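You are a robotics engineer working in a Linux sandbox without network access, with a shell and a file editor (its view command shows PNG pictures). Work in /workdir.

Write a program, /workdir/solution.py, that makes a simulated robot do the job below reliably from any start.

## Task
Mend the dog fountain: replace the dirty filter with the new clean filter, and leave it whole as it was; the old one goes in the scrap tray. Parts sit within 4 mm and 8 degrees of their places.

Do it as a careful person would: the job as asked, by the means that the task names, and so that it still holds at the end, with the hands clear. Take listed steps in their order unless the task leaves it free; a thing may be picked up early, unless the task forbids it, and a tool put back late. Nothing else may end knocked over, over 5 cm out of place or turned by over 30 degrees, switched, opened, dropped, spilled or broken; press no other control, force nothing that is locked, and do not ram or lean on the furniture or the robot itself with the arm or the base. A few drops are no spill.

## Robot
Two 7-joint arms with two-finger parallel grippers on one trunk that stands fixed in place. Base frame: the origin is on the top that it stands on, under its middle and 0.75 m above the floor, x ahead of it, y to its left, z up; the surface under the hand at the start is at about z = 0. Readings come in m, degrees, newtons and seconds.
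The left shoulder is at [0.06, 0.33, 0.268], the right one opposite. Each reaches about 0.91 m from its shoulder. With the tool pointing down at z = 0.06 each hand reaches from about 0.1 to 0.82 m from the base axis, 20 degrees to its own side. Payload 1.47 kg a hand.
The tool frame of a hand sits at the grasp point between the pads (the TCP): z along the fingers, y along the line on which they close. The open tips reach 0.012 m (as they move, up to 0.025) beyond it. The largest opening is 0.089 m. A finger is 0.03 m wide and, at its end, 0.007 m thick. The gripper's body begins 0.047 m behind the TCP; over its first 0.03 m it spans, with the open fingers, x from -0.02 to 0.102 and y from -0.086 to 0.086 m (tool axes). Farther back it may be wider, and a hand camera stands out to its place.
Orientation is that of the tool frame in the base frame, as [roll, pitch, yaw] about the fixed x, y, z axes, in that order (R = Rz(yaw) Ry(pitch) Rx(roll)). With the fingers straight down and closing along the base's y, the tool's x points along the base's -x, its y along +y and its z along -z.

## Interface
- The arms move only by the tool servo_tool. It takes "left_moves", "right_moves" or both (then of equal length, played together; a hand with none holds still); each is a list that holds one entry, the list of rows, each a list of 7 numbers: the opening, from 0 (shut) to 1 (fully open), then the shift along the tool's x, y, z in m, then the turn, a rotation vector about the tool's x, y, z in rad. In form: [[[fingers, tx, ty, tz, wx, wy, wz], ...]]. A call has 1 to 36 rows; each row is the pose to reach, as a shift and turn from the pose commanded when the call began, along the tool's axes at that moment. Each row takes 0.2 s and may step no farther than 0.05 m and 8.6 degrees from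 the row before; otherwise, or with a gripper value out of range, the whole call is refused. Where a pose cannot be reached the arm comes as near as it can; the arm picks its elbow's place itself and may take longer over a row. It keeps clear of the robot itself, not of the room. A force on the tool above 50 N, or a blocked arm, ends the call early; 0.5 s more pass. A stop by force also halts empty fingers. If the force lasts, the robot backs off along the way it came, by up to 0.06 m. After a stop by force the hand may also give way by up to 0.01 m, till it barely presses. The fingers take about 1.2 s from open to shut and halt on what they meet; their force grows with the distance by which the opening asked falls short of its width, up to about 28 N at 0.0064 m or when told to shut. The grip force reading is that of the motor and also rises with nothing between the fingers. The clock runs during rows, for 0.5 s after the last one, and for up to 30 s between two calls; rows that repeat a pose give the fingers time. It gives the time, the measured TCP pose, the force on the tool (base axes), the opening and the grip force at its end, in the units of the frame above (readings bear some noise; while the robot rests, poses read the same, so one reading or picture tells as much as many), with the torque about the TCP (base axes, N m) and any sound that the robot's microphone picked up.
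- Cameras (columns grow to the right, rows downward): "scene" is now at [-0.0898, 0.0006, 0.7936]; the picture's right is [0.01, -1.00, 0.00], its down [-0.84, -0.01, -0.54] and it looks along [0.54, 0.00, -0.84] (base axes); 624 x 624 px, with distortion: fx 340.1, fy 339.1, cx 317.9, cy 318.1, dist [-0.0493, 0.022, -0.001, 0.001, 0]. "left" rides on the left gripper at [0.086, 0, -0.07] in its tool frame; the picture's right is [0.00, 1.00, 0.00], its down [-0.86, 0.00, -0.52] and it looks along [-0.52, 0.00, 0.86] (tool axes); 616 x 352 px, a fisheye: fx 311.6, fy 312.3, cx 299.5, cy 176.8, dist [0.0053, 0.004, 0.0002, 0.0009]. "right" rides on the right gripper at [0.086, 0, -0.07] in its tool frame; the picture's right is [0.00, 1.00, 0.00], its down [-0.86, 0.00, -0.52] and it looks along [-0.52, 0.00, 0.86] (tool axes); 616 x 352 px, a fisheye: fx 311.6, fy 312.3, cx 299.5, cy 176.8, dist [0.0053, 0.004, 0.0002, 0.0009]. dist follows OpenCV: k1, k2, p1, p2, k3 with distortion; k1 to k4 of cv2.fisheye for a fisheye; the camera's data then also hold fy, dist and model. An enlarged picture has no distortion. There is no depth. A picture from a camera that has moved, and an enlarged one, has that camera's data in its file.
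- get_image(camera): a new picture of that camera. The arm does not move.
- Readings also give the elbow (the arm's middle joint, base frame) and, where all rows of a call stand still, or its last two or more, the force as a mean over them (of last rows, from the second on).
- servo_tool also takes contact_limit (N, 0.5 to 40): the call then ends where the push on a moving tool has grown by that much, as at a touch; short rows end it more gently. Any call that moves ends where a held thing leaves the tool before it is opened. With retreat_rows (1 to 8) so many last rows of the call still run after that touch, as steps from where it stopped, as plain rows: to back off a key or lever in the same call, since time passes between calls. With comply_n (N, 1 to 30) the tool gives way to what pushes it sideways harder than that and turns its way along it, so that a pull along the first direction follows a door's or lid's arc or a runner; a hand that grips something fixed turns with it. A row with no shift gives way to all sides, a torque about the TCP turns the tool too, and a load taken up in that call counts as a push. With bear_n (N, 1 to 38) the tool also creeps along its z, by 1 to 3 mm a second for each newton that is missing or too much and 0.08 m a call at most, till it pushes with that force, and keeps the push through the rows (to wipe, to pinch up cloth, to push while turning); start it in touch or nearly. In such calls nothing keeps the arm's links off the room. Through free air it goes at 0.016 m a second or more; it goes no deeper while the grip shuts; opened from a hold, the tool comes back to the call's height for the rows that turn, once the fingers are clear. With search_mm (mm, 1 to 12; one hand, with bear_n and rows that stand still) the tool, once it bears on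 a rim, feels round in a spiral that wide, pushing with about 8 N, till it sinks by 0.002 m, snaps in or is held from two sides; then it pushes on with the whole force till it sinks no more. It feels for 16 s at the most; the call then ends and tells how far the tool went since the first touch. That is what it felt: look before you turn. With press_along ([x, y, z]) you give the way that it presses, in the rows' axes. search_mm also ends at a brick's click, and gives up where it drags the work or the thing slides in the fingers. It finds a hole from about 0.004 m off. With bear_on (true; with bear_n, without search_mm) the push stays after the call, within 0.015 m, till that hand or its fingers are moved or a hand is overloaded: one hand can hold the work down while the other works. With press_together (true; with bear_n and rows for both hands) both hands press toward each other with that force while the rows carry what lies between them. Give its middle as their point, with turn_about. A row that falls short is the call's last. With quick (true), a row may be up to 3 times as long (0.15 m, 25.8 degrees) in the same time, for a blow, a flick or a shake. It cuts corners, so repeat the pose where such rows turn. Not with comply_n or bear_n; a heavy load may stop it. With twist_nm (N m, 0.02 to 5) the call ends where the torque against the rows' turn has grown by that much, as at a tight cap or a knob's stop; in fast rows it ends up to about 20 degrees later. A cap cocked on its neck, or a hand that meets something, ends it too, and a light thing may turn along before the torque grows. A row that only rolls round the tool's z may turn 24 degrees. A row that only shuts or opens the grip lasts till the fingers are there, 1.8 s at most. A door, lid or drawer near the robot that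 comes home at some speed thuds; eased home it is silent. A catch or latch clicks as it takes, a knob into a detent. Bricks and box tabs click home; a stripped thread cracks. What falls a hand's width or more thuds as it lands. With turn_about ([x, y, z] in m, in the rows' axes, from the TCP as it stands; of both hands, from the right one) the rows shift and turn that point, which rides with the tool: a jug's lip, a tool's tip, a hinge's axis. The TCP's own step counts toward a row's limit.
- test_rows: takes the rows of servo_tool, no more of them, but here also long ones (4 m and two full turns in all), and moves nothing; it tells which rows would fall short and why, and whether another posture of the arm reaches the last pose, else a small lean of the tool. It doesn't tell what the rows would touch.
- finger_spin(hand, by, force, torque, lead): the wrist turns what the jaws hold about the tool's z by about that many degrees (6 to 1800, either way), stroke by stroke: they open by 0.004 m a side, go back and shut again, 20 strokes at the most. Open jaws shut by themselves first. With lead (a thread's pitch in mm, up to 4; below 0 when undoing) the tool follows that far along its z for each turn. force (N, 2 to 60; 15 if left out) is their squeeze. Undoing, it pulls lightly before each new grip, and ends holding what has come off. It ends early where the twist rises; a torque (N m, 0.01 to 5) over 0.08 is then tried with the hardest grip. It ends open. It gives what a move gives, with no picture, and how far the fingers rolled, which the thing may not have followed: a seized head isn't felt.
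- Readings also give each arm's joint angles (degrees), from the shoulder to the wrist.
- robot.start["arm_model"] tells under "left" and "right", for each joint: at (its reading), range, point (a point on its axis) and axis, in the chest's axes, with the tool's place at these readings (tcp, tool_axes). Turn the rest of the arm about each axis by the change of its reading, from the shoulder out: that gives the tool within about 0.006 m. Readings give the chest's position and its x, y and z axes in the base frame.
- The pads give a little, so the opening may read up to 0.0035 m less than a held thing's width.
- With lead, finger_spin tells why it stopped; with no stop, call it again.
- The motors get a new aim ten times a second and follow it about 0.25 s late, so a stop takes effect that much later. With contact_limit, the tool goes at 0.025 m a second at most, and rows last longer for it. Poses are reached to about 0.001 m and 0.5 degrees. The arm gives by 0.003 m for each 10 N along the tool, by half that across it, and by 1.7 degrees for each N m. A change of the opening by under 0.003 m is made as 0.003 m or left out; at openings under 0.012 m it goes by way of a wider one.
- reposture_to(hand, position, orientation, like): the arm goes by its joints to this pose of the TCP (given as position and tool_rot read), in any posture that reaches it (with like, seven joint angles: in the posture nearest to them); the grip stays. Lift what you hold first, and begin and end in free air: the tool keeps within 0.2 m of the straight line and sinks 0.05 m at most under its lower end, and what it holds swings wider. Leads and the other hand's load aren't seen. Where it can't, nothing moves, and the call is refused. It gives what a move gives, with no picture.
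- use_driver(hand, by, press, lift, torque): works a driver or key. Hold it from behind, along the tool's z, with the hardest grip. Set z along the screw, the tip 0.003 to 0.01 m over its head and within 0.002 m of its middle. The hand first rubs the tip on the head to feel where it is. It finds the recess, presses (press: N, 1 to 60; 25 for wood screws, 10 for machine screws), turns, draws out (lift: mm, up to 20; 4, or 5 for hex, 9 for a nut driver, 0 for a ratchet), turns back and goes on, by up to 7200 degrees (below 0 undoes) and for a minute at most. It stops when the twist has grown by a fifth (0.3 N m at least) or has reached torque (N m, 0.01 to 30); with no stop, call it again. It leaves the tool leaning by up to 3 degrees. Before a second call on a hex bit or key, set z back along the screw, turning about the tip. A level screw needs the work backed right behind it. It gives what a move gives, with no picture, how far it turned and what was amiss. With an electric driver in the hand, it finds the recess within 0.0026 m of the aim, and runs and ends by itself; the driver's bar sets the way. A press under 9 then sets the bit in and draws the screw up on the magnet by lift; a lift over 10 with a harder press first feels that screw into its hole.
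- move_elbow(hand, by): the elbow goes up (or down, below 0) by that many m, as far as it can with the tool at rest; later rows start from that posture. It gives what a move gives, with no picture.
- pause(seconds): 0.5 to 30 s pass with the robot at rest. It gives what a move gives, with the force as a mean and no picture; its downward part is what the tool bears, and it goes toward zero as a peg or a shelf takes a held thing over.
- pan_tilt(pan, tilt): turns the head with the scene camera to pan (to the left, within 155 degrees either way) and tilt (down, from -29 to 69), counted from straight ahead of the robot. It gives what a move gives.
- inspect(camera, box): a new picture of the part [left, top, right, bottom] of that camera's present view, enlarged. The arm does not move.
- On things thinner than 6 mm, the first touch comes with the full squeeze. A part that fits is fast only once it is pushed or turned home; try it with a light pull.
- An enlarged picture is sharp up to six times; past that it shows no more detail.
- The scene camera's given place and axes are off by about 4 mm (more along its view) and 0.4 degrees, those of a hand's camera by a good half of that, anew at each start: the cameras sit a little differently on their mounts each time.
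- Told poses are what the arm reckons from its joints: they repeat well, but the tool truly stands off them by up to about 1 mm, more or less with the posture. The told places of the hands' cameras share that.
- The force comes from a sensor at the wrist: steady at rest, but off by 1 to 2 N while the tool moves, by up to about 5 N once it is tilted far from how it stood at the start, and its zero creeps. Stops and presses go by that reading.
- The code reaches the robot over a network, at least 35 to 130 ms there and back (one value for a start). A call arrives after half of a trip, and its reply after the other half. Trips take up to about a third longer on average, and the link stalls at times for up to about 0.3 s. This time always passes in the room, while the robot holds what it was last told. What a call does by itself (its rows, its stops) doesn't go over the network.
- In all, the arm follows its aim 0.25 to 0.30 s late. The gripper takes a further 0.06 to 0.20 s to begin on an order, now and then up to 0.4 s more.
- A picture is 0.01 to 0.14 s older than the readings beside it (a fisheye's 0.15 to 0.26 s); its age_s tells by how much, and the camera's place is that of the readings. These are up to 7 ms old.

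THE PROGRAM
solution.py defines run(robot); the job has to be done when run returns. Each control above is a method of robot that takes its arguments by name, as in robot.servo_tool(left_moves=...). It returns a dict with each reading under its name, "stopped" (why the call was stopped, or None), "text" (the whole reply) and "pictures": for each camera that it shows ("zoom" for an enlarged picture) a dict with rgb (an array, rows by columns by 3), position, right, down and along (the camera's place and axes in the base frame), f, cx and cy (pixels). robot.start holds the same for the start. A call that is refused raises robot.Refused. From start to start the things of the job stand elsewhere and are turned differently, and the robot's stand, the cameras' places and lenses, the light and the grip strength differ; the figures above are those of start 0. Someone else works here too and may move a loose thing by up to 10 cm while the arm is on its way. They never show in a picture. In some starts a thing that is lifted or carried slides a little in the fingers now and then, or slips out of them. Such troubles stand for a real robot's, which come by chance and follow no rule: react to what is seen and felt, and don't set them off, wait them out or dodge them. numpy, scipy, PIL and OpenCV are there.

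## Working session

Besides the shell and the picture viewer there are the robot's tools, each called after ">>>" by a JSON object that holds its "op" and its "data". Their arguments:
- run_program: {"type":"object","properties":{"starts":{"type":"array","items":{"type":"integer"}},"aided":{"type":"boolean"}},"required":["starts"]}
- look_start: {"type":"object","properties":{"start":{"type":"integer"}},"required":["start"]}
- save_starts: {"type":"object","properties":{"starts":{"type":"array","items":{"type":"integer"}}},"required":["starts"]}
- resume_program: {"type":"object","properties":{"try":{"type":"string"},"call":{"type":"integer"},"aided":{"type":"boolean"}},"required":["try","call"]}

Start 0 reads:
time: 0.0
left_position: [0.3621, 0.1484, 0.4298]
left_tool_rot: [180.0, 0.0, -180.0]
left_wrist_force: [0.0, 0.0, 0.0]
left_ft_torque: [0.0, 0.0, 0.0]
left_width: 0.0888
left_gripper_force: 0.0
left_joint angles: [46.6, -21.3, -11.5, 104.2, -4.2, 96.7, -144.6]
left_elbow: [0.027, 0.3801, 0.56]
right_position: [0.3655, -0.1402, 0.3327]
right_tool_rot: [-180.0, 0.0, -180.0]
right_wrist_force: [0.0, 0.0, 0.0]
right_ft_torque: [0.0, 0.0, 0.0]
right_width: 0.0888
right_gripper_force: 0.1
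right_joint angles: [57.2, -24.9, -20.1, 122.2, -8.4, 81.5, -139.9]
right_elbow: [0.0319, -0.406, 0.5539]
chest position: [0.0, 0.0001, 0.2679]
chest axes: [[1.0, 0.0, 0.0], [0.0, 1.0, 0.0], [0.0, 0.0, 1.0]]
head pan, tilt: [0.5, 57.4]
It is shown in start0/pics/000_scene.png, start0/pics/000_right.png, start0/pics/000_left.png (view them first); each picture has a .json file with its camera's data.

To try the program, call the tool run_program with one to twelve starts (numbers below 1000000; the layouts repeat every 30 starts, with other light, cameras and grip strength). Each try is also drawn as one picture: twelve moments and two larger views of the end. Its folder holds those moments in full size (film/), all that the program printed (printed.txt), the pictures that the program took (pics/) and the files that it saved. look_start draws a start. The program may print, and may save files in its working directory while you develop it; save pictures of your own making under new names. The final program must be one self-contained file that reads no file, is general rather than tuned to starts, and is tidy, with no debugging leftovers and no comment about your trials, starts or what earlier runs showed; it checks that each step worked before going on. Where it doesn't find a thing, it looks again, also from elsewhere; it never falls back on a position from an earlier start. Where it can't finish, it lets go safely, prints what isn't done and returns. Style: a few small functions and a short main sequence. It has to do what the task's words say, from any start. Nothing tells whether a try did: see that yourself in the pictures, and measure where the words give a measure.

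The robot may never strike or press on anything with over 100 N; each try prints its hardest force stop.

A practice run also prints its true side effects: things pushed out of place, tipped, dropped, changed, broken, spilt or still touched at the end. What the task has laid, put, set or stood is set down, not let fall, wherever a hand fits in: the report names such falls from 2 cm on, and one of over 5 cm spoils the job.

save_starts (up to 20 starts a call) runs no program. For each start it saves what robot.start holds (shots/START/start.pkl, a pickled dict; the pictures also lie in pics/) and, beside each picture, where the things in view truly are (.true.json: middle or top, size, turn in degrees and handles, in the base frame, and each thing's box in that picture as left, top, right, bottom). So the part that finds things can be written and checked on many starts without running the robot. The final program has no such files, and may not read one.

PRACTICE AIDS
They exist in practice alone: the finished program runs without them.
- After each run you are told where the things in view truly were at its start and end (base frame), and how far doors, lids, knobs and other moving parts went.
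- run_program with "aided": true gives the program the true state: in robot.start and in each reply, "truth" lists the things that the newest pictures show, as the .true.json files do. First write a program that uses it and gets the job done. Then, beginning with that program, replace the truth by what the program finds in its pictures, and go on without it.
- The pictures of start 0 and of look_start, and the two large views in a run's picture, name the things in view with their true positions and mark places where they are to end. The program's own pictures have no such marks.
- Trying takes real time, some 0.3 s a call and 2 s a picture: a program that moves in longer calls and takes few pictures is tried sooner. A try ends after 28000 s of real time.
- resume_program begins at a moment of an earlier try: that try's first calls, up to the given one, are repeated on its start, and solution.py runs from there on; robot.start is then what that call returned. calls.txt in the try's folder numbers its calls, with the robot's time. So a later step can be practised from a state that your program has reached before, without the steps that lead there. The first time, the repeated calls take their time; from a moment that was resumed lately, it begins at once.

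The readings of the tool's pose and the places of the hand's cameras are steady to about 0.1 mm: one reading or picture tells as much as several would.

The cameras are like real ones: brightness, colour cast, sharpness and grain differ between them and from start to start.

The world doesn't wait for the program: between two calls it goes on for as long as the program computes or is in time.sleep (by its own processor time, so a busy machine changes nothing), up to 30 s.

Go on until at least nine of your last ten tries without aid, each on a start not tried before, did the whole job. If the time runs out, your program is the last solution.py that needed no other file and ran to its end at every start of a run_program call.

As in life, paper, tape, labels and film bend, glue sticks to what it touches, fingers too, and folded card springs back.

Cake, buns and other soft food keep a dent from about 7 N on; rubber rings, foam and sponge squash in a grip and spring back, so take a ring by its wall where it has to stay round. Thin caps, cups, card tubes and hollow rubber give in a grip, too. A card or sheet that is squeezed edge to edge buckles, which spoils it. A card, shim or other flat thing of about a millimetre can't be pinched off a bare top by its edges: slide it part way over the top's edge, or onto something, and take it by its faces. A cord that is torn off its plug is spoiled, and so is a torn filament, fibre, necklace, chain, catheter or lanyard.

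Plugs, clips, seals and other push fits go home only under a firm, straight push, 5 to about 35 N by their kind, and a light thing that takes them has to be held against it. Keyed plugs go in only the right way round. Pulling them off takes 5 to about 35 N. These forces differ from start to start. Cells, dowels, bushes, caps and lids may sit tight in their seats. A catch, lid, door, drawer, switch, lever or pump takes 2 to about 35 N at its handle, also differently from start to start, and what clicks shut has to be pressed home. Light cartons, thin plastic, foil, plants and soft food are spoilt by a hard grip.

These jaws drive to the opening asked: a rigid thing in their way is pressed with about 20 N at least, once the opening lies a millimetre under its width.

```bash
cd /workdir; ls -laR . | head -50; cat start0/pics/*.json; nproc; python3 -V
```

```text
.:
total 16
drwxr-xr-x  4 agent agent 4096 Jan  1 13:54 .
drwxr-xr-x 22 root  root  4096 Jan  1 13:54 ..
drwxr-xr-x  2 agent agent 4096 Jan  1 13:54 pics
drwxr-xr-x  3 agent agent 4096 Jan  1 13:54 start0

./pics:
total 8
drwxr-xr-x 2 agent agent 4096 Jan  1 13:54 .
drwxr-xr-x 4 agent agent 4096 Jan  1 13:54 ..

./start0:
total 12
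drwxr-xr-x 3 agent agent 4096 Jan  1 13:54 .
drwxr-xr-x 4 agent agent 4096 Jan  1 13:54 ..
drwxr-xr-x 2 agent agent 4096 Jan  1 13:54 pics

./start0/pics:
total 1180
drwxr-xr-x 2 agent agent   4096 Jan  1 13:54 .
drwxr-xr-x 3 agent agent   4096 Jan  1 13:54 ..
-rw-r--r-- 1 agent agent    266 Jan  1  1970 000_left.json
-rw-r--r-- 1 agent agent 303357 Jan  1  1970 000_left.png
-rw-r--r-- 1 agent agent    265 Jan  1  1970 000_right.json
-rw-r--r-- 1 agent agent 311719 Jan  1  1970 000_right.png
-rw-r--r-- 1 agent agent    272 Jan  1  1970 000_scene.json
-rw-r--r-- 1 agent agent 563612 Jan  1  1970 000_scene.png
{"position": [0.2772, 0.1476, 0.4997], "right": [-0.0009, 1.0, 0.0], "down": [0.8554, 0.0007, 0.5179], "along": [0.5179, 0.0004, -0.8554], "f": 311.6, "cx": 299.5, "cy": 176.8, "fy": 312.3, "dist": [0.0053, 0.004, 0.0002, 0.0009], "model": "fisheye", "age_s": 0.248}{"position": [0.2801, -0.1399, 0.4039], "right": [-0.0023, 1.0, 0.0], "down": [0.8555, 0.0019, 0.518], "along": [0.518, 0.0012, -0.8555], "f": 311.6, "cx": 299.5, "cy": 176.8, "fy": 312.3, "dist": [0.0053, 0.004, 0.0002, 0.0009], "model": "fisheye", "age_s": 0.169}{"position": [-0.0898, 0.0006, 0.7936], "right": [0.0088, -1.0, 0.0], "down": [-0.8425, -0.0074, -0.5386], "along": [0.5386, 0.0047, -0.8426], "f": 340.1, "cx": 317.9, "cy": 318.1, "fy": 339.1, "dist": [-0.0493, 0.022, -0.001, 0.001, 0], "model": "radial", "age_s": 0.023}2
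Python 3.13.15
```

View /workdir/start0/pics/000_scene.png

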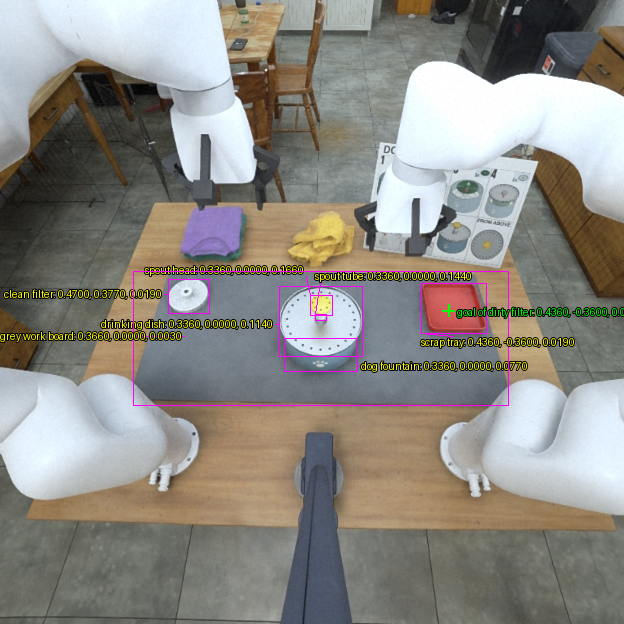

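View /workdir/start0/pics/000_right.png

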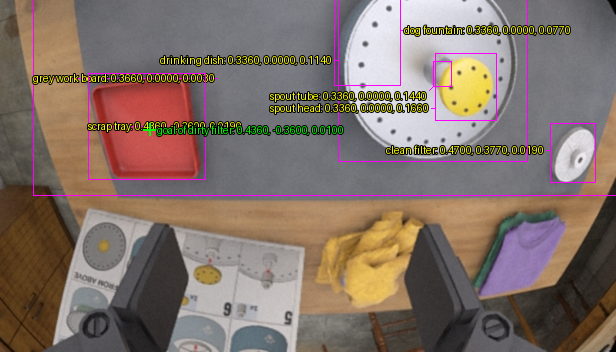

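View /workdir/start0/pics/000_left.png

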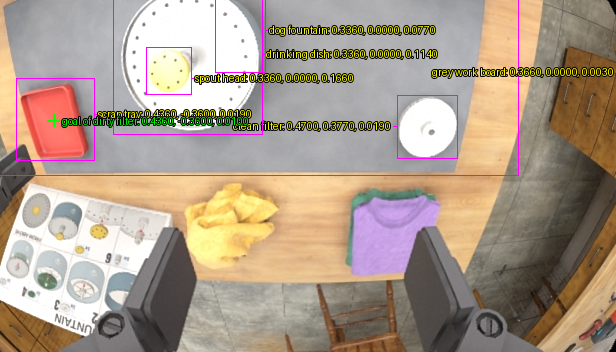

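>>> {"op": "save_starts", "data": {"starts": [0,1,2,3,4,5,6,7,8,9,10,11,12,13,14,15,16,17,18,19]}}

```text
shots/0: start.pkl, pics/000_scene.true.json, pics/000_right.true.json, pics/000_left.true.json
shots/1: start.pkl, pics/000_scene.true.json, pics/000_right.true.json, pics/000_left.true.json
shots/2: start.pkl, pics/000_scene.true.json, pics/000_right.true.json, pics/000_left.true.json
shots/3: start.pkl, pics/000_scene.true.json, pics/000_right.true.json, pics/000_left.true.json
shots/4: start.pkl, pics/000_scene.true.json, pics/000_right.true.json, pics/000_left.true.json
shots/5: start.pkl, pics/000_scene.true.json, pics/000_right.true.json, pics/000_left.true.json
shots/6: start.pkl, pics/000_scene.true.json, pics/000_right.true.json, pics/000_left.true.json
shots/7: start.pkl, pics/000_scene.true.json, pics/000_right.true.json, pics/000_left.true.json
shots/8: start.pkl, pics/000_scene.true.json, pics/000_right.true.json, pics/000_left.true.json
shots/9: start.pkl, pics/000_scene.true.json, pics/000_right.true.json, pics/000_left.true.json
shots/10: start.pkl, pics/000_scene.true.json, pics/000_right.true.json, pics/000_left.true.json
shots/11: start.pkl, pics/000_scene.true.json, pics/000_right.true.json, pics/000_left.true.json
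shots/12: start.pkl, pics/000_scene.true.json, pics/000_right.true.json, pics/000_left.true.json
shots/13: start.pkl, pics/000_scene.true.json, pics/000_right.true.json, pics/000_left.true.json
shots/14: start.pkl, pics/000_scene.true.json, pics/000_right.true.json, pics/000_left.true.json
shots/15: start.pkl, pics/000_scene.true.json, pics/000_right.true.json, pics/000_left.true.json
shots/16: start.pkl, pics/000_scene.true.json, pics/000_right.true.json, pics/000_left.true.json
shots/17: start.pkl, pics/000_scene.true.json, pics/000_right.true.json, pics/000_left.true.json
shots/18: start.pkl, pics/000_scene.true.json, pics/000_right.true.json, pics/000_left.true.json
shots/19: start.pkl, pics/000_scene.true.json, pics/000_right.true.json, pics/000_left.true.json
```

```bash
cd /workdir; ls shots/0 shots/0/pics; cat shots/0/pics/000_scene.true.json; echo; python3 -c "
import pickle
s=pickle.load(open('shots/0/start.pkl','rb'))
for k,v in s.items():
    if k=='pictures':
        for c,p in v.items(): print(c,{a:(b.shape if a=='rgb' else b) for a,b in p.items()})
    else: print(k,repr(v))
"
python3 -c "
from PIL import Image
ims=[Image.open(f'shots/{i}/pics/000_scene.png') for i in range(20)]
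for j in range(0,20,6):
    M=Image.new('RGB',(624*3,624*2))
    for k,im in enumerate(ims[j:j+6]): M.paste(im,(624*(k%3),624*(k//3)))
    M.save(f'pics/m{j}.png')
"
```

```text
shots/0:
pics
start.pkl

shots/0/pics:
000_left.json
000_left.png
000_left.true.json
000_right.json
000_right.png
000_right.true.json
000_scene.json
000_scene.png
000_scene.true.json
{"time_s": 0.0, "things": [{"name": "clean filter", "centre": [0.47, 0.377, 0.019], "size": [0.11, 0.11, 0.026], "yaw": 171.0, "tilt": 0, "foot_top_z": [0.006, 0.032], "box": [168, 279, 209, 313]}, {"name": "drinking dish", "centre": [0.336, 0.0, 0.114], "size": [0.194, 0.194, 0.02], "yaw": -90.0, "tilt": 0, "foot_top_z": [0.104, 0.124], "box": [279, 286, 362, 356]}, {"name": "spout tube", "centre": [0.336, 0.0, 0.144], "size": [0.024, 0.024, 0.04], "yaw": -90.0, "tilt": 0, "foot_top_z": [0.124, 0.164], "box": [315, 314, 326, 320]}, {"name": "spout head", "centre": [0.336, 0.0, 0.166], "size": [0.05, 0.05, 0.023], "yaw": -90.0, "tilt": 0, "foot_top_z": [0.155, 0.178], "box": [310, 295, 332, 315]}, {"name": "fountain scrap", "top": [0.436, -0.36, 0.01], "size": [0.144, 0.144], "yaw": -90.0}, {"name": "dog fountain", "centre": [0.336, 0.0, 0.077], "size": [0.184, 0.184, 0.142], "yaw": -90.0, "tilt": 0, "foot_top_z": [0.006, 0.148], "box": [284, 338, 357, 371]}, {"name": "grey work board", "centre": [0.366, 0.0, 0.003], "size": [0.92, 0.4, 0.006], "yaw": -90.0, "tilt": 0, "foot_top_z": [0.0, 0.006], "box": [133, 271, 508, 405]}, {"name": "scrap tray", "centre": [0.436, -0.36, 0.019], "size": [0.15, 0.15, 0.025], "yaw": -90.0, "tilt": 0, "foot_top_z": [0.006, 0.031], "box": [421, 283, 486, 333]}]}
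stopped None
text 'time: 0.0\nleft_position: [0.3621, 0.1484, 0.4298]\nleft_tool_rot: [180.0, 0.0, -180.0]\nleft_wrist_force: [0.0, 0.0, 0.0]\nleft_ft_torque: [0.0, 0.0, 0.0]\nleft_width: 0.0888\nleft_gripper_force: 0.0\nleft_joint angles: [46.6, -21.3, -11.5, 104.2, -4.2, 96.7, -144.6]\nleft_elbow: [0.027, 0.3801, 0.56]\nright_position: [0.3655, -0.1402, 0.3327]\nright_tool_rot: [-180.0, 0.0, -180.0]\nright_wrist_force: [0.0, 0.0, 0.0]\nright_ft_torque: [0.0, 0.0, 0.0]\nright_width: 0.0888\nright_gripper_force: 0.1\nright_joint angles: [57.2, -24.9, -20.1, 122.2, -8.4, 81.5, -139.9]\nright_elbow: [0.0319, -0.406, 0.5539]\nchest position: [0.0, 0.0001, 0.2679]\nchest axes: [[1.0, 0.0, 0.0], [0.0, 1.0, 0.0], [0.0, 0.0, 1.0]]\nhead pan, tilt: [0.5, 57.4]'
time 0.0
left_position [0.3621, 0.1484, 0.4298]
left_tool_rot [180.0, 0.0, -180.0]
left_wrist_force [0.0, 0.0, 0.0]
left_ft_torque [0.0, 0.0, 0.0]
left_width 0.0888
left_gripper_force 0.0
left_joint angles [46.6, -21.3, -11.5, 104.2, -4.2, 96.7, -144.6]
left_elbow [0.027, 0.3801, 0.56]
right_position [0.3655, -0.1402, 0.3327]
right_tool_rot [-180.0, 0.0, -180.0]
right_wrist_force [0.0, 0.0, 0.0]
right_ft_torque [0.0, 0.0, 0.0]
right_width 0.0888
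right_gripper_force 0.1
right_joint angles [57.2, -24.9, -20.1, 122.2, -8.4, 81.5, -139.9]
right_elbow [0.0319, -0.406, 0.5539]
chest position [0.0, 0.0001, 0.2679]
chest axes [[1.0, 0.0, 0.0], [0.0, 1.0, 0.0], [0.0, 0.0, 1.0]]
head pan, tilt [0.5, 57.4]
scene {'position': array([-8.980e-02,  6.000e-04,  7.936e-01]), 'right': array([ 0.0088, -1.    ,  0.    ]), 'down': array([-0.8425, -0.0074, -0.5386]), 'along': array([ 0.5386,  0.0047, -0.8426]), 'f': 340.1, 'cx': 317.9, 'cy': 318.1, 'fy': 339.1, 'dist': array([-0.0493,  0.022 , -0.001 ,  0.001 ,  0.    ]), 'model': 'radial', 'age_s': 0.023, 'rgb': (624, 624, 3)}
right {'position': array([ 0.2801, -0.1399,  0.4039]), 'right': array([-0.0023,  1.    ,  0.    ]), 'down': array([0.8555, 0.0019, 0.518 ]), 'along': array([ 0.518 ,  0.0012, -0.8555]), 'f': 311.6, 'cx': 299.5, 'cy': 176.8, 'fy': 312.3, 'dist': array([0.0053, 0.004 , 0.0002, 0.0009]), 'model': 'fisheye', 'age_s': 0.169, 'rgb': (352, 616, 3)}
left {'position': array([0.2772, 0.1476, 0.4997]), 'right': array([-9.e-04,  1.e+00,  0.e+00]), 'down': array([8.554e-01, 7.000e-04, 5.179e-01]), 'along': array([ 5.179e-01,  4.000e-04, -8.554e-01]), 'f': 311.6, 'cx': 299.5, 'cy': 176.8, 'fy': 312.3, 'dist': array([0.0053, 0.004 , 0.0002, 0.0009]), 'model': 'fisheye', 'age_s': 0.248, 'rgb': (352, 616, 3)}
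arm_model {'left': {'at': [46.61, -21.32, -11.45, 104.17, -4.16, 96.75, -144.62], 'range': [[-175.0, 175.0], [-116.0, 118.0], [-175.0, 175.0], [-3.0, 181.0], [-175.0, 175.0], [-95.0, 178.0], [-175.0, 175.0]], 'point': [[0.06, 0.33, 0.0], [0.06, 0.33, 0.0], [-0.0132, 0.4074, 0.273], [0.0273, 0.3797, 0.2917], [0.3003, 0.1924, 0.4087], [0.3003, 0.1924, 0.4087], [0.3623, 0.1484, 0.3117]], 'axis': [[0.0, 0.0, -1.0], [0.7267, 0.687, 0.0], [0.2498, -0.2642, -0.9316], [0.5851, 0.8077, -0.0722], [-0.8092, 0.5757, -0.1175], [0.5797, 0.8148, -0.0001], [0.0, 0.0001, 1.0]], 'slides': [False, False, False, False, False, False, False], 'tcp': [0.3622, 0.1483, 0.1619], 'tool_axes': [[-1.0, 0.0008, 0.0], [0.0008, 1.0, -0.0001], [0.0, -0.0001, -1.0]]}, 'right': {'at': [57.17, -24.95, -20.06, 122.21, -8.42, 81.49, -139.91], 'range': [[-175.0, 175.0], [-116.0, 118.0], [-175.0, 175.0], [-3.0, 181.0], [-175.0, 175.0], [-95.0, 178.0], [-175.0, 175.0]], 'point': [[0.06, -0.33, 0.0], [0.06, -0.33, 0.0], [-0.007, -0.4339, 0.2657], [0.0324, -0.406, 0.2865], [0.3074, -0.1892, 0.3116], [0.3074, -0.1892, 0.3116], [0.3655, -0.1402, 0.2146]], 'axis': [[0.0, 0.0, 1.0], [-0.8403, 0.5421, 0.0], [-0.2287, -0.3544, 0.9067], [-0.6208, 0.7705, 0.1447], [0.7564, 0.6371, -0.1481], [-0.6443, 0.7648, -0.0001], [-0.0001, -0.0002, -1.0]], 'slides': [False, False, False, False, False, False, False], 'tcp': [0.3655, -0.1403, 0.0648], 'tool_axes': [[-1.0, -0.0004, 0.0001], [-0.0004, 1.0, -0.0002], [-0.0001, -0.0002, -1.0]]}}
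```

View /workdir/pics/m0.png

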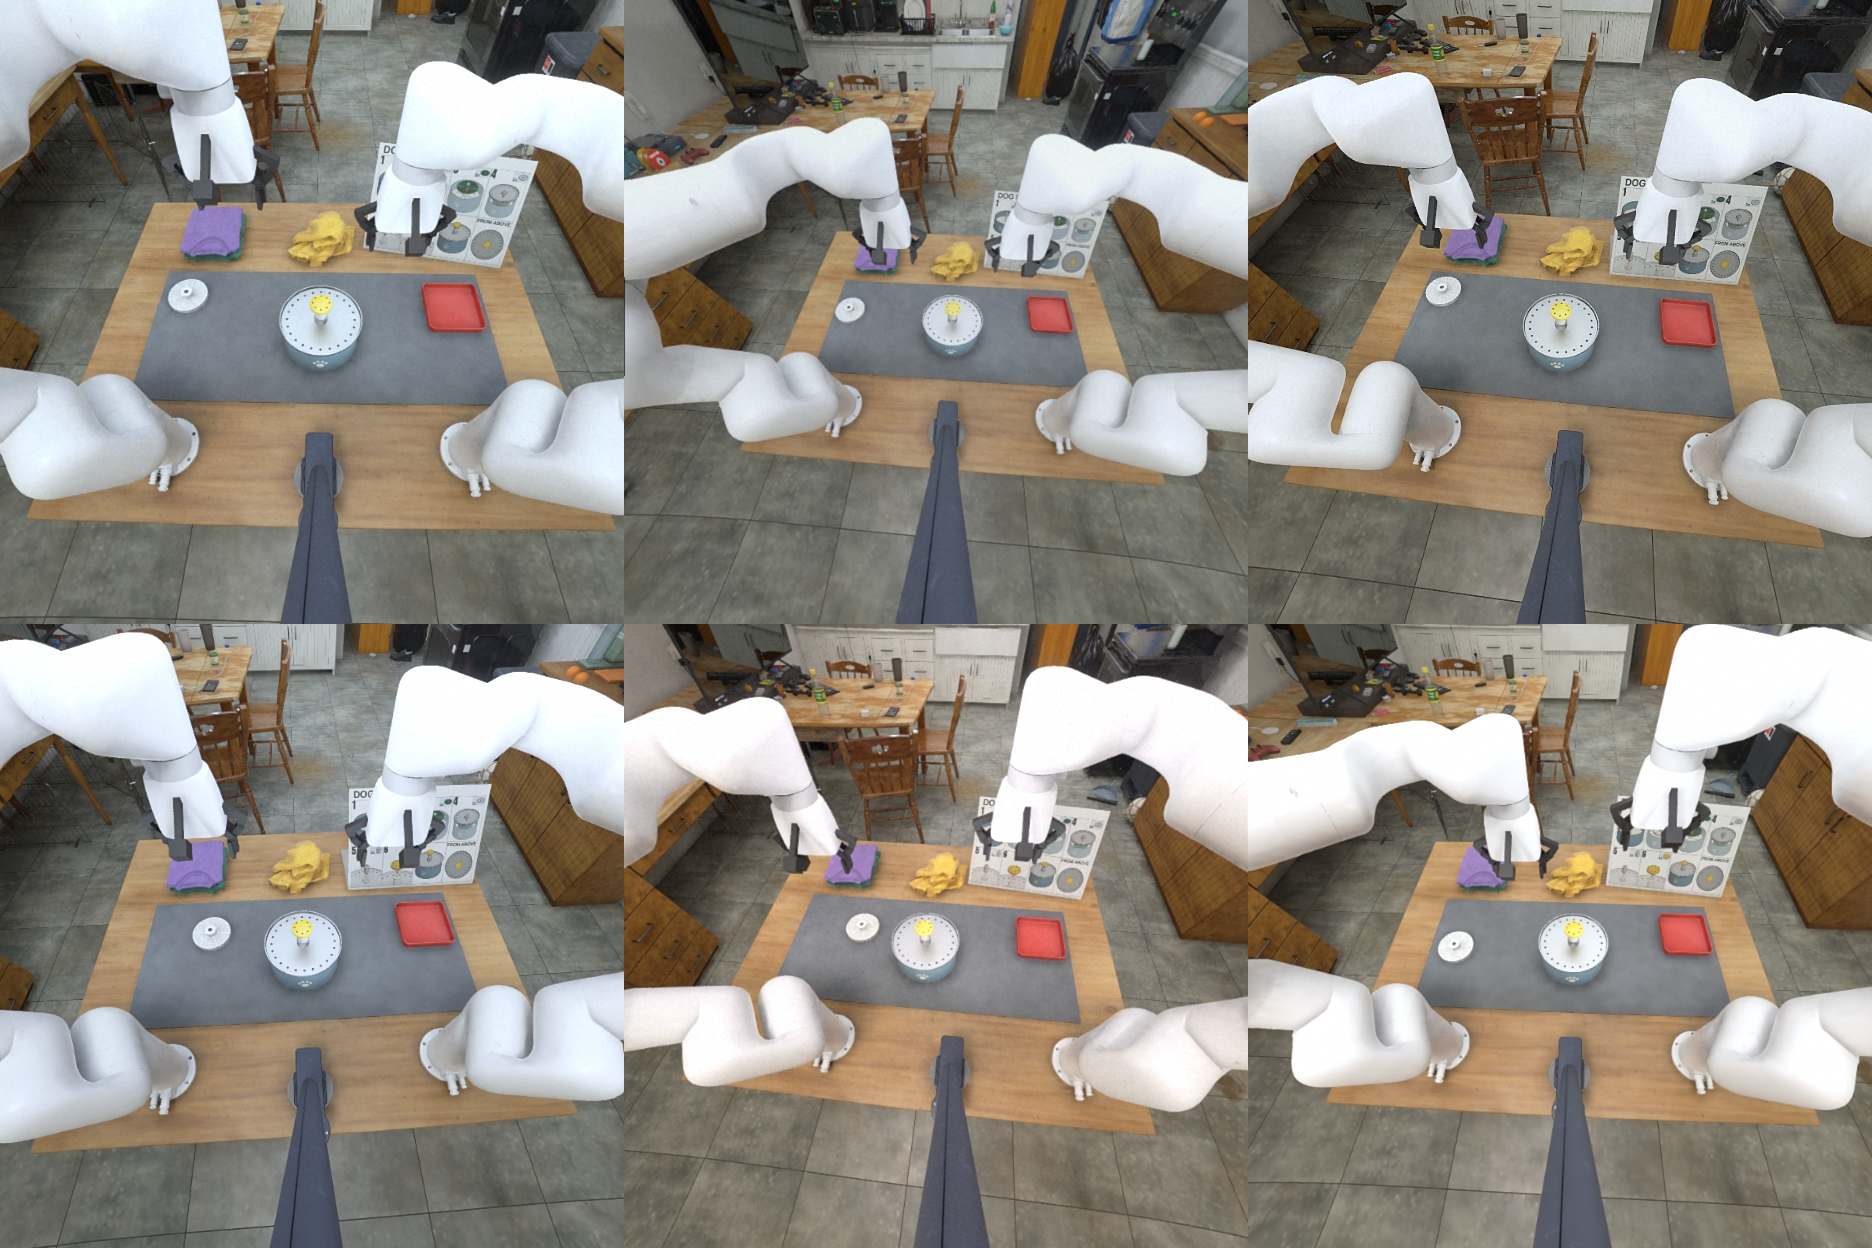

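>>> {"op": "save_starts", "data": {"starts": [20,21,22,23,24,25,26,27,28,29]}}

```text
shots/20: start.pkl, pics/000_scene.true.json, pics/000_right.true.json, pics/000_left.true.json
shots/21: start.pkl, pics/000_scene.true.json, pics/000_right.true.json, pics/000_left.true.json
shots/22: start.pkl, pics/000_scene.true.json, pics/000_right.true.json, pics/000_left.true.json
shots/23: start.pkl, pics/000_scene.true.json, pics/000_right.true.json, pics/000_left.true.json
shots/24: start.pkl, pics/000_scene.true.json, pics/000_right.true.json, pics/000_left.true.json
shots/25: start.pkl, pics/000_scene.true.json, pics/000_right.true.json, pics/000_left.true.json
shots/26: start.pkl, pics/000_scene.true.json, pics/000_right.true.json, pics/000_left.true.json
shots/27: start.pkl, pics/000_scene.true.json, pics/000_right.true.json, pics/000_left.true.json
shots/28: start.pkl, pics/000_scene.true.json, pics/000_right.true.json, pics/000_left.true.json
shots/29: start.pkl, pics/000_scene.true.json, pics/000_right.true.json, pics/000_left.true.json
```

```bash
cd /workdir; python3 -c "
import json,pickle
for i in range(30):
    t={x['name']:x for x in json.load(open(f'shots/{i}/pics/000_scene.true.json'))['things']}
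    s=pickle.load(open(f'shots/{i}/start.pkl','rb'))
    print(i,*[f\"{n.split()[-1]} {t[n]['centre']} {t[n]['yaw']}\" for n in ['clean filter','drinking dish','spout head','scrap tray','grey work board'] if n in t], set(t)-{'clean filter','drinking dish','spout head','scrap tray','grey work board','spout tube','fountain scrap','dog fountain'})
for i in range(30):
    t={x['name']:x for x in json.load(open(f'shots/{i}/pics/000_scene.true.json'))['things']}
    s=pickle.load(open(f'shots/{i}/start.pkl','rb'))
    print(i,s['left_position'],s['left_tool_rot'],s['right_position'],s['right_tool_rot'],s['head pan, tilt'],s['pictures']['scene']['position'],s['pictures']['scene']['f'],s['pictures']['left']['f'],s['pictures']['left']['rgb'].shape,[t[n]['size'] for n in ['clean filter','drinking dish','spout head']])
"
```

```text
0 filter [0.47, 0.377, 0.019] 171.0 dish [0.336, 0.0, 0.114] -90.0 head [0.336, 0.0, 0.166] -90.0 tray [0.436, -0.36, 0.019] -90.0 board [0.366, 0.0, 0.003] -90.0 set()
1 filter [0.413, 0.394, 0.019] -54.0 dish [0.336, 0.0, 0.114] -90.0 head [0.336, 0.0, 0.166] -90.0 tray [0.436, -0.36, 0.019] -90.0 board [0.366, 0.0, 0.003] -90.0 set()
2 filter [0.481, 0.44, 0.019] 125.0 dish [0.336, 0.05, 0.114] -90.0 head [0.336, 0.05, 0.166] -90.0 tray [0.436, -0.31, 0.019] -90.0 board [0.366, 0.05, 0.003] -90.0 set()
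3 filter [0.442, 0.268, 0.019] -34.0 dish [0.336, 0.0, 0.114] -90.0 head [0.336, 0.0, 0.166] -90.0 tray [0.436, -0.36, 0.019] -90.0 board [0.366, 0.0, 0.003] -90.0 set()
4 filter [0.427, 0.332, 0.019] 140.0 dish [0.336, 0.1, 0.114] -90.0 head [0.336, 0.1, 0.166] -90.0 tray [0.436, -0.26, 0.019] -90.0 board [0.366, 0.1, 0.003] -90.0 set()
5 filter [0.363, 0.373, 0.019] 158.0 dish [0.336, 0.0, 0.114] -90.0 head [0.336, 0.0, 0.166] -90.0 board [0.366, 0.0, 0.003] -90.0 set()
6 filter [0.373, 0.256, 0.019] -88.0 dish [0.336, 0.0, 0.114] -90.0 head [0.336, 0.0, 0.166] -90.0 board [0.366, 0.0, 0.003] -90.0 set()
7 filter [0.448, 0.33, 0.019] -56.0 dish [0.336, 0.0, 0.114] -90.0 head [0.336, 0.0, 0.166] -90.0 tray [0.436, -0.36, 0.019] -90.0 board [0.366, 0.0, 0.003] -90.0 set()
8 filter [0.333, 0.383, 0.019] -22.0 dish [0.336, 0.0, 0.114] -90.0 head [0.336, 0.0, 0.166] -90.0 tray [0.436, -0.36, 0.019] -90.0 board [0.366, 0.0, 0.003] -90.0 set()
9 filter [0.415, 0.353, 0.019] 69.0 dish [0.336, 0.05, 0.114] -90.0 head [0.336, 0.05, 0.166] -90.0 tray [0.436, -0.31, 0.019] -90.0 board [0.366, 0.05, 0.003] -90.0 set()
10 filter [0.343, 0.361, 0.019] 125.0 dish [0.336, 0.1, 0.114] -90.0 head [0.336, 0.1, 0.166] -90.0 tray [0.436, -0.26, 0.019] -90.0 board [0.366, 0.1, 0.003] -90.0 {'yellow t-shirt', 'dog fountain leaflet'}
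11 filter [0.417, 0.394, 0.019] -117.0 dish [0.336, 0.0, 0.114] -90.0 head [0.336, 0.0, 0.166] -90.0 board [0.366, 0.0, 0.003] -90.0 set()
12 filter [0.349, 0.361, 0.019] 155.0 dish [0.336, 0.1, 0.114] -90.0 head [0.336, 0.1, 0.166] -90.0 tray [0.436, -0.26, 0.019] -90.0 board [0.366, 0.1, 0.003] -90.0 set()
13 filter [0.468, 0.267, 0.019] -152.0 dish [0.336, 0.0, 0.114] -90.0 head [0.336, 0.0, 0.166] -90.0 board [0.366, 0.0, 0.003] -90.0 set()
14 filter [0.472, 0.271, 0.019] 12.0 dish [0.336, -0.05, 0.114] -90.0 head [0.336, -0.05, 0.166] -90.0 tray [0.436, -0.41, 0.019] -90.0 board [0.366, -0.05, 0.003] -90.0 set()
15 filter [0.441, 0.307, 0.019] 50.0 dish [0.336, 0.0, 0.114] -90.0 head [0.336, 0.0, 0.166] -90.0 tray [0.436, -0.36, 0.019] -90.0 board [0.366, 0.0, 0.003] -90.0 set()
16 filter [0.379, 0.398, 0.019] 95.0 dish [0.336, 0.0, 0.114] -90.0 head [0.336, 0.0, 0.166] -90.0 board [0.366, 0.0, 0.003] -90.0 set()
17 filter [0.465, 0.341, 0.019] -17.0 dish [0.336, 0.0, 0.114] -90.0 head [0.336, 0.0, 0.166] -90.0 tray [0.436, -0.36, 0.019] -90.0 board [0.366, 0.0, 0.003] -90.0 set()
18 filter [0.339, 0.406, 0.019] -11.0 dish [0.336, 0.1, 0.114] -90.0 head [0.336, 0.1, 0.166] -90.0 board [0.366, 0.1, 0.003] -90.0 set()
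19 filter [0.453, 0.32, 0.019] -109.0 dish [0.336, 0.0, 0.114] -90.0 head [0.336, 0.0, 0.166] -90.0 tray [0.436, -0.36, 0.019] -90.0 board [0.366, 0.0, 0.003] -90.0 set()
20 filter [0.442, 0.293, 0.019] -73.0 dish [0.336, 0.0, 0.114] -90.0 head [0.336, 0.0, 0.166] -90.0 board [0.366, 0.0, 0.003] -90.0 set()
21 filter [0.477, 0.353, 0.019] -125.0 dish [0.336, 0.1, 0.114] -90.0 head [0.336, 0.1, 0.166] -90.0 tray [0.436, -0.26, 0.019] -90.0 board [0.366, 0.1, 0.003] -90.0 {'yellow t-shirt', 'dog fountain leaflet'}
22 filter [0.405, 0.281, 0.019] 108.0 dish [0.336, 0.0, 0.114] -90.0 head [0.336, 0.0, 0.166] -90.0 tray [0.436, -0.36, 0.019] -90.0 board [0.366, 0.0, 0.003] -90.0 set()
23 filter [0.482, 0.274, 0.019] 69.0 dish [0.336, 0.0, 0.114] -90.0 head [0.336, 0.0, 0.166] -90.0 board [0.366, 0.0, 0.003] -90.0 set()
24 filter [0.495, 0.384, 0.019] 83.0 dish [0.336, 0.0, 0.114] -90.0 head [0.336, 0.0, 0.166] -90.0 tray [0.436, -0.36, 0.019] -90.0 board [0.366, 0.0, 0.003] -90.0 set()
25 filter [0.472, 0.452, 0.019] 63.0 dish [0.336, 0.05, 0.114] -90.0 head [0.336, 0.05, 0.166] -90.0 board [0.366, 0.05, 0.003] -90.0 set()
26 filter [0.354, 0.382, 0.019] -72.0 dish [0.336, 0.1, 0.114] -90.0 head [0.336, 0.1, 0.166] -90.0 set()
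27 filter [0.438, 0.339, 0.019] 178.0 dish [0.336, 0.0, 0.114] -90.0 head [0.336, 0.0, 0.166] -90.0 tray [0.436, -0.36, 0.019] -90.0 board [0.366, 0.0, 0.003] -90.0 set()
28 filter [0.396, 0.396, 0.019] 32.0 dish [0.336, 0.0, 0.114] -90.0 head [0.336, 0.0, 0.166] -90.0 tray [0.436, -0.36, 0.019] -90.0 board [0.366, 0.0, 0.003] -90.0 set()
29 filter [0.365, 0.36, 0.019] -178.0 dish [0.336, 0.1, 0.114] -90.0 head [0.336, 0.1, 0.166] -90.0 tray [0.436, -0.26, 0.019] -90.0 board [0.366, 0.1, 0.003] -90.0 set()
0 [0.3621, 0.1484, 0.4298] [180.0, 0.0, -180.0] [0.3655, -0.1402, 0.3327] [-180.0, 0.0, -180.0] [0.5, 57.4] [-8.980e-02  6.000e-04  7.936e-01] 340.1 311.6 (352, 616, 3) [[0.11, 0.11, 0.026], [0.194, 0.194, 0.02], [0.05, 0.05, 0.023]]
1 [0.3597, 0.1547, 0.355] [180.0, 0.0, -180.0] [0.3617, -0.1507, 0.337] [-180.0, 0.0, -180.0] [3.7, 58.0] [-0.0906  0.0045  0.7928] 246.9 311.6 (352, 616, 3) [[0.11, 0.11, 0.026], [0.194, 0.194, 0.02], [0.05, 0.05, 0.023]]
2 [0.3789, 0.2654, 0.3419] [179.9, 0.1, -180.0] [0.3692, -0.1292, 0.353] [180.0, -0.1, -180.0] [5.6, 56.7] [-0.0894  0.0069  0.7945] 312.8 311.6 (352, 616, 3) [[0.11, 0.11, 0.026], [0.194, 0.194, 0.02], [0.05, 0.05, 0.023]]
3 [0.3564, 0.1622, 0.4015] [180.0, 0.0, 180.0] [0.3539, -0.1695, 0.3702] [-179.8, 0.1, 179.9] [-3.5, 58.3] [-0.0909 -0.0042  0.7925] 316.9 311.6 (352, 616, 3) [[0.11, 0.11, 0.026], [0.194, 0.194, 0.02], [0.05, 0.05, 0.023]]
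4 [0.347, 0.306, 0.3699] [180.0, 0.0, 179.9] [0.381, -0.0879, 0.4] [-179.9, 0.0, -179.9] [5.8, 58.1] [-0.0909  0.007   0.7928] 279.8 311.6 (352, 616, 3) [[0.11, 0.11, 0.026], [0.194, 0.194, 0.02], [0.05, 0.05, 0.023]]
5 [0.3718, 0.1229, 0.3422] [-180.0, 0.0, 180.0] [0.3657, -0.1405, 0.4295] [180.0, 0.0, -180.0] [2.1, 58.0] [-0.0905  0.0026  0.7928] 285.3 311.6 (352, 616, 3) [[0.11, 0.11, 0.026], [0.194, 0.194, 0.02], [0.05, 0.05, 0.023]]
6 [0.4191, 0.1961, 0.3546] [180.0, 0.0, 180.0] [0.3597, -0.1536, 0.4394] [179.9, 0.0, -180.0] [-8.3, 58.4] [-0.0917 -0.0099  0.7924] 339.2 311.6 (352, 616, 3) [[0.11, 0.11, 0.026], [0.194, 0.194, 0.02], [0.05, 0.05, 0.023]]
7 [0.3647, 0.1412, 0.3657] [180.0, 0.0, -180.0] [0.3476, -0.1804, 0.387] [-180.0, 0.1, 180.0] [0.8, 58.2] [-0.0908  0.001   0.7926] 272.6 311.6 (352, 616, 3) [[0.11, 0.11, 0.026], [0.194, 0.194, 0.02], [0.05, 0.05, 0.023]]
8 [0.3601, 0.155, 0.4009] [180.0, 0.1, -180.0] [0.3654, -0.1414, 0.3853] [-180.0, 0.0, 180.0] [2.2, 60.7] [-0.0936  0.0026  0.7897] 299.9 311.6 (352, 616, 3) [[0.11, 0.11, 0.026], [0.194, 0.194, 0.02], [0.05, 0.05, 0.023]]
9 [0.3486, 0.1788, 0.3777] [180.0, 0.0, -180.0] [0.3806, -0.0914, 0.3765] [-180.0, 0.0, 180.0] [0.5, 58.1] [-9.050e-02  7.000e-04  7.928e-01] 292.3 311.6 (352, 616, 3) [[0.11, 0.11, 0.026], [0.194, 0.194, 0.02], [0.05, 0.05, 0.023]]
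10 [0.3758, 0.2702, 0.3348] [-180.0, 0.0, -180.0] [0.4615, -0.0356, 0.3601] [180.0, 0.0, 180.0] [8.9, 54.3] [-0.0873  0.0114  0.7975] 258.1 311.6 (352, 616, 3) [[0.11, 0.11, 0.026], [0.194, 0.194, 0.02], [0.05, 0.05, 0.023]]
11 [0.3687, 0.1338, 0.3558] [-180.0, 0.0, 180.0] [0.3538, -0.1686, 0.4199] [-180.0, -0.1, 179.9] [3.2, 67.3] [-0.1018  0.0033  0.7825] 336.4 311.6 (352, 616, 3) [[0.11, 0.11, 0.026], [0.194, 0.194, 0.02], [0.05, 0.05, 0.023]]
12 [0.3093, 0.2404, 0.3927] [-179.9, 0.0, 180.0] [0.3844, -0.0767, 0.3591] [180.0, 0.0, 180.0] [9.5, 51.3] [-0.0845  0.0127  0.8015] 329.1 311.6 (352, 616, 3) [[0.11, 0.11, 0.026], [0.194, 0.194, 0.02], [0.05, 0.05, 0.023]]
13 [0.3573, 0.1614, 0.4145] [179.9, 0.1, -180.0] [0.3653, -0.1423, 0.4214] [-180.0, 0.1, 179.9] [-6.2, 58.5] [-0.0914 -0.0074  0.7922] 289.8 311.6 (352, 616, 3) [[0.11, 0.11, 0.026], [0.194, 0.194, 0.02], [0.05, 0.05, 0.023]]
14 [0.382, 0.0874, 0.3815] [179.9, 0.0, 180.0] [0.3174, -0.2294, 0.3973] [180.0, -0.1, -180.0] [-4.0, 57.5] [-0.0901 -0.0048  0.7935] 277.3 311.6 (352, 616, 3) [[0.11, 0.11, 0.026], [0.194, 0.194, 0.02], [0.05, 0.05, 0.023]]
15 [0.3654, 0.1415, 0.4344] [-179.7, 0.0, -180.0] [0.3674, -0.1358, 0.3599] [180.0, 0.0, -180.0] [0.9, 56.9] [-0.0892  0.0012  0.7941] 253.0 311.6 (352, 616, 3) [[0.11, 0.11, 0.026], [0.194, 0.194, 0.02], [0.05, 0.05, 0.023]]
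16 [0.3665, 0.1358, 0.3775] [-179.9, 0.0, 180.0] [0.3532, -0.1702, 0.4336] [180.0, 0.0, 179.9] [2.3, 62.2] [-0.0954  0.0027  0.788 ] 338.2 311.6 (352, 616, 3) [[0.11, 0.11, 0.026], [0.194, 0.194, 0.02], [0.05, 0.05, 0.023]]
17 [0.3679, 0.1339, 0.3397] [-180.0, 0.0, -180.0] [0.3447, -0.186, 0.3725] [179.9, 0.0, 180.0] [0.3, 57.6] [-9.000e-02  4.000e-04  7.934e-01] 320.5 311.6 (352, 616, 3) [[0.11, 0.11, 0.026], [0.194, 0.194, 0.02], [0.05, 0.05, 0.023]]
18 [0.3196, 0.225, 0.3975] [180.0, 0.0, 179.8] [0.3168, -0.0461, 0.3999] [180.0, 0.0, -179.8] [10.1, 57.4] [-0.0909  0.0123  0.7935] 245.0 311.6 (352, 616, 3) [[0.11, 0.11, 0.026], [0.194, 0.194, 0.02], [0.05, 0.05, 0.023]]
19 [0.3636, 0.145, 0.3732] [180.0, 0.0, -180.0] [0.3506, -0.1746, 0.3973] [-179.9, 0.0, -180.0] [-2.3, 61.5] [-0.0945 -0.0025  0.7887] 338.5 311.6 (352, 616, 3) [[0.11, 0.11, 0.026], [0.194, 0.194, 0.02], [0.05, 0.05, 0.023]]
20 [0.4163, 0.2026, 0.3822] [180.0, 0.0, -180.0] [0.3524, -0.1708, 0.4346] [179.7, 0.0, -179.9] [-3.0, 58.1] [-0.0907 -0.0037  0.7927] 288.9 311.6 (352, 616, 3) [[0.11, 0.11, 0.026], [0.194, 0.194, 0.02], [0.05, 0.05, 0.023]]
21 [0.3138, 0.2345, 0.4177] [-179.9, -0.1, -179.9] [0.5015, -0.0721, 0.3534] [-180.0, 0.0, 180.0] [1.9, 56.6] [-0.0889  0.0024  0.7946] 262.1 311.6 (352, 616, 3) [[0.11, 0.11, 0.026], [0.194, 0.194, 0.02], [0.05, 0.05, 0.023]]
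22 [0.3559, 0.163, 0.4393] [180.0, 0.0, -180.0] [0.3523, -0.1698, 0.4015] [-179.8, -0.1, -179.9] [-2.8, 58.2] [-0.0907 -0.0034  0.7926] 340.4 311.6 (352, 616, 3) [[0.11, 0.11, 0.026], [0.194, 0.194, 0.02], [0.05, 0.05, 0.023]]
23 [0.3742, 0.1151, 0.3765] [-180.0, 0.0, 179.9] [0.3634, -0.1457, 0.4061] [180.0, 0.1, -180.0] [-1.7, 62.6] [-0.0959 -0.0019  0.7875] 303.9 311.6 (352, 616, 3) [[0.11, 0.11, 0.026], [0.194, 0.194, 0.02], [0.05, 0.05, 0.023]]
24 [0.3665, 0.1382, 0.4245] [180.0, 0.0, 180.0] [0.3582, -0.1604, 0.3721] [-180.0, 0.0, -180.0] [-3.8, 64.8] [-0.0986 -0.004   0.7852] 276.6 311.6 (352, 616, 3) [[0.11, 0.11, 0.026], [0.194, 0.194, 0.02], [0.05, 0.05, 0.023]]
25 [0.3505, 0.1742, 0.3523] [180.0, 0.0, 179.9] [0.3166, -0.0482, 0.3752] [180.0, 0.0, -180.0] [7.1, 56.8] [-0.0896  0.0088  0.7943] 302.4 311.6 (352, 616, 3) [[0.11, 0.11, 0.026], [0.194, 0.194, 0.02], [0.05, 0.05, 0.023]]
26 [0.3771, 0.3288, 0.4059] [-180.0, 0.0, -180.0] [0.3901, -0.0377, 0.4397] [-180.0, 0.1, 180.0] [11.2, 59.0] [-0.0929  0.0133  0.7917] 310.6 311.6 (352, 616, 3) [[0.11, 0.11, 0.026], [0.194, 0.194, 0.02], [0.05, 0.05, 0.023]]
27 [0.3689, 0.1314, 0.416] [179.9, -0.1, 180.0] [0.3582, -0.1583, 0.3307] [-180.0, 0.0, 180.0] [-2.0, 58.0] [-0.0905 -0.0024  0.7929] 325.3 311.6 (352, 616, 3) [[0.11, 0.11, 0.026], [0.194, 0.194, 0.02], [0.05, 0.05, 0.023]]
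28 [0.3577, 0.1595, 0.422] [180.0, -0.1, 180.0] [0.3587, -0.1572, 0.3502] [-180.0, 0.0, 179.9] [2.6, 57.9] [-0.0904  0.0032  0.793 ] 333.1 311.6 (352, 616, 3) [[0.11, 0.11, 0.026], [0.194, 0.194, 0.02], [0.05, 0.05, 0.023]]
29 [0.3596, 0.2909, 0.3337] [180.0, -0.1, -180.0] [0.3795, -0.0977, 0.4009] [180.0, 0.0, 179.9] [6.2, 63.9] [-0.0978  0.0067  0.786 ] 317.4 311.6 (352, 616, 3) [[0.11, 0.11, 0.026], [0.194, 0.194, 0.02], [0.05, 0.05, 0.023]]
```

```bash
cd /workdir; cat > lib0.py <<'EOF'
import numpy as np, cv2, pickle
from scipy.spatial.transform import Rotation as Rot, Slerp

def down(yaw=0.0):
    return Rot.from_euler('z', yaw, degrees=True) * Rot.from_euler('xyz', [180, 0, 180], degrees=True)

class Bot:
    def __init__(s, robot):
        s.r = robot; s.last = robot.start
        s.grip = {h: (1.0 if robot.start[h+'_width'] > 0.085 else 0.0) for h in ('left', 'right')}
    def pose(s, h):
        return np.array(s.last[h+'_position']), Rot.from_euler('xyz', s.last[h+'_tool_rot'], degrees=True)
    def rows(s, h, p, R, g, step, n=None):
        p0, R0 = s.pose(h)
        p = p0 if p is None else np.asarray(p, float)
        R = R0 if R is None else R
        d = R0.inv().apply(p - p0); w = (R0.inv()*R).as_rotvec()
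        need = int(max(1, np.ceil(np.linalg.norm(d)/step), np.ceil(np.degrees(np.linalg.norm(w))/8)))
        n = n or need
        return [[g, *(d*k/n), *(w*k/n)] for k in range(1, n+1)]
    def move(s, h, p=None, R=None, g=None, step=0.035, hold=0, **kw):
        if g is not None: s.grip[h] = g
        rows = s.rows(h, p, R, s.grip[h], step)
        rows += [rows[-1]]*hold
        s.last = s.r.servo_tool(**{h+'_moves': [[[float(x) for x in r] for r in rows]]}, **kw)
        s.say(h)
        return s.last
    def say(s, h):
        l = s.last
        print(round(l['time'],1), h, l[h+'_position'], l[h+'_tool_rot'], 'F', l[h+'_wrist_force'], 'T', l[h+'_ft_torque'], 'w', l[h+'_width'], 'gf', l[h+'_gripper_force'], 'stop', l['stopped'], {k:v for k,v in l.items() if 'sound' in k or 'hear' in k})
EOF
cat lib0.py > solution.py; cat >> solution.py <<'EOF'

def run(robot):
    b = Bot(robot)
    b.move('right', [0.25, -0.42, 0.35], down())
    print(b.last['text']); print(b.last.keys(), b.last['pictures'].keys())
    b.move('left', [0.47, 0.377, 0.15], down())
    r = robot.inspect(camera='scene', box=[365, 130, 545, 280])
    print(r['text']); print({k:v for k,v in r['pictures']['zoom'].items() if k!='rgb'}, r['pictures']['zoom']['rgb'].shape)
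    robot.inspect(camera='scene', box=[370, 135, 460, 205])
    robot.inspect(camera='scene', box=[450, 140, 540, 220])
    robot.inspect(camera='scene', box=[360, 195, 450, 265])
    robot.inspect(camera='scene', box=[268, 275, 372, 380])
    robot.inspect(camera='scene', box=[150, 260, 230, 330])
    robot.get_image(camera='left')
    b.move('left', [0.38, 0.377, 0.06], down())
    robot.get_image(camera='left')
    b.move('left', [0.38, 0.377, 0.3], down())
    b.move('right', [0.25, 0, 0.27], down())
    robot.get_image(camera='right')
    b.move('right', [0.2, 0, 0.19], down())
    robot.get_image(camera='right')
EOF
```

```text
(no output)
```

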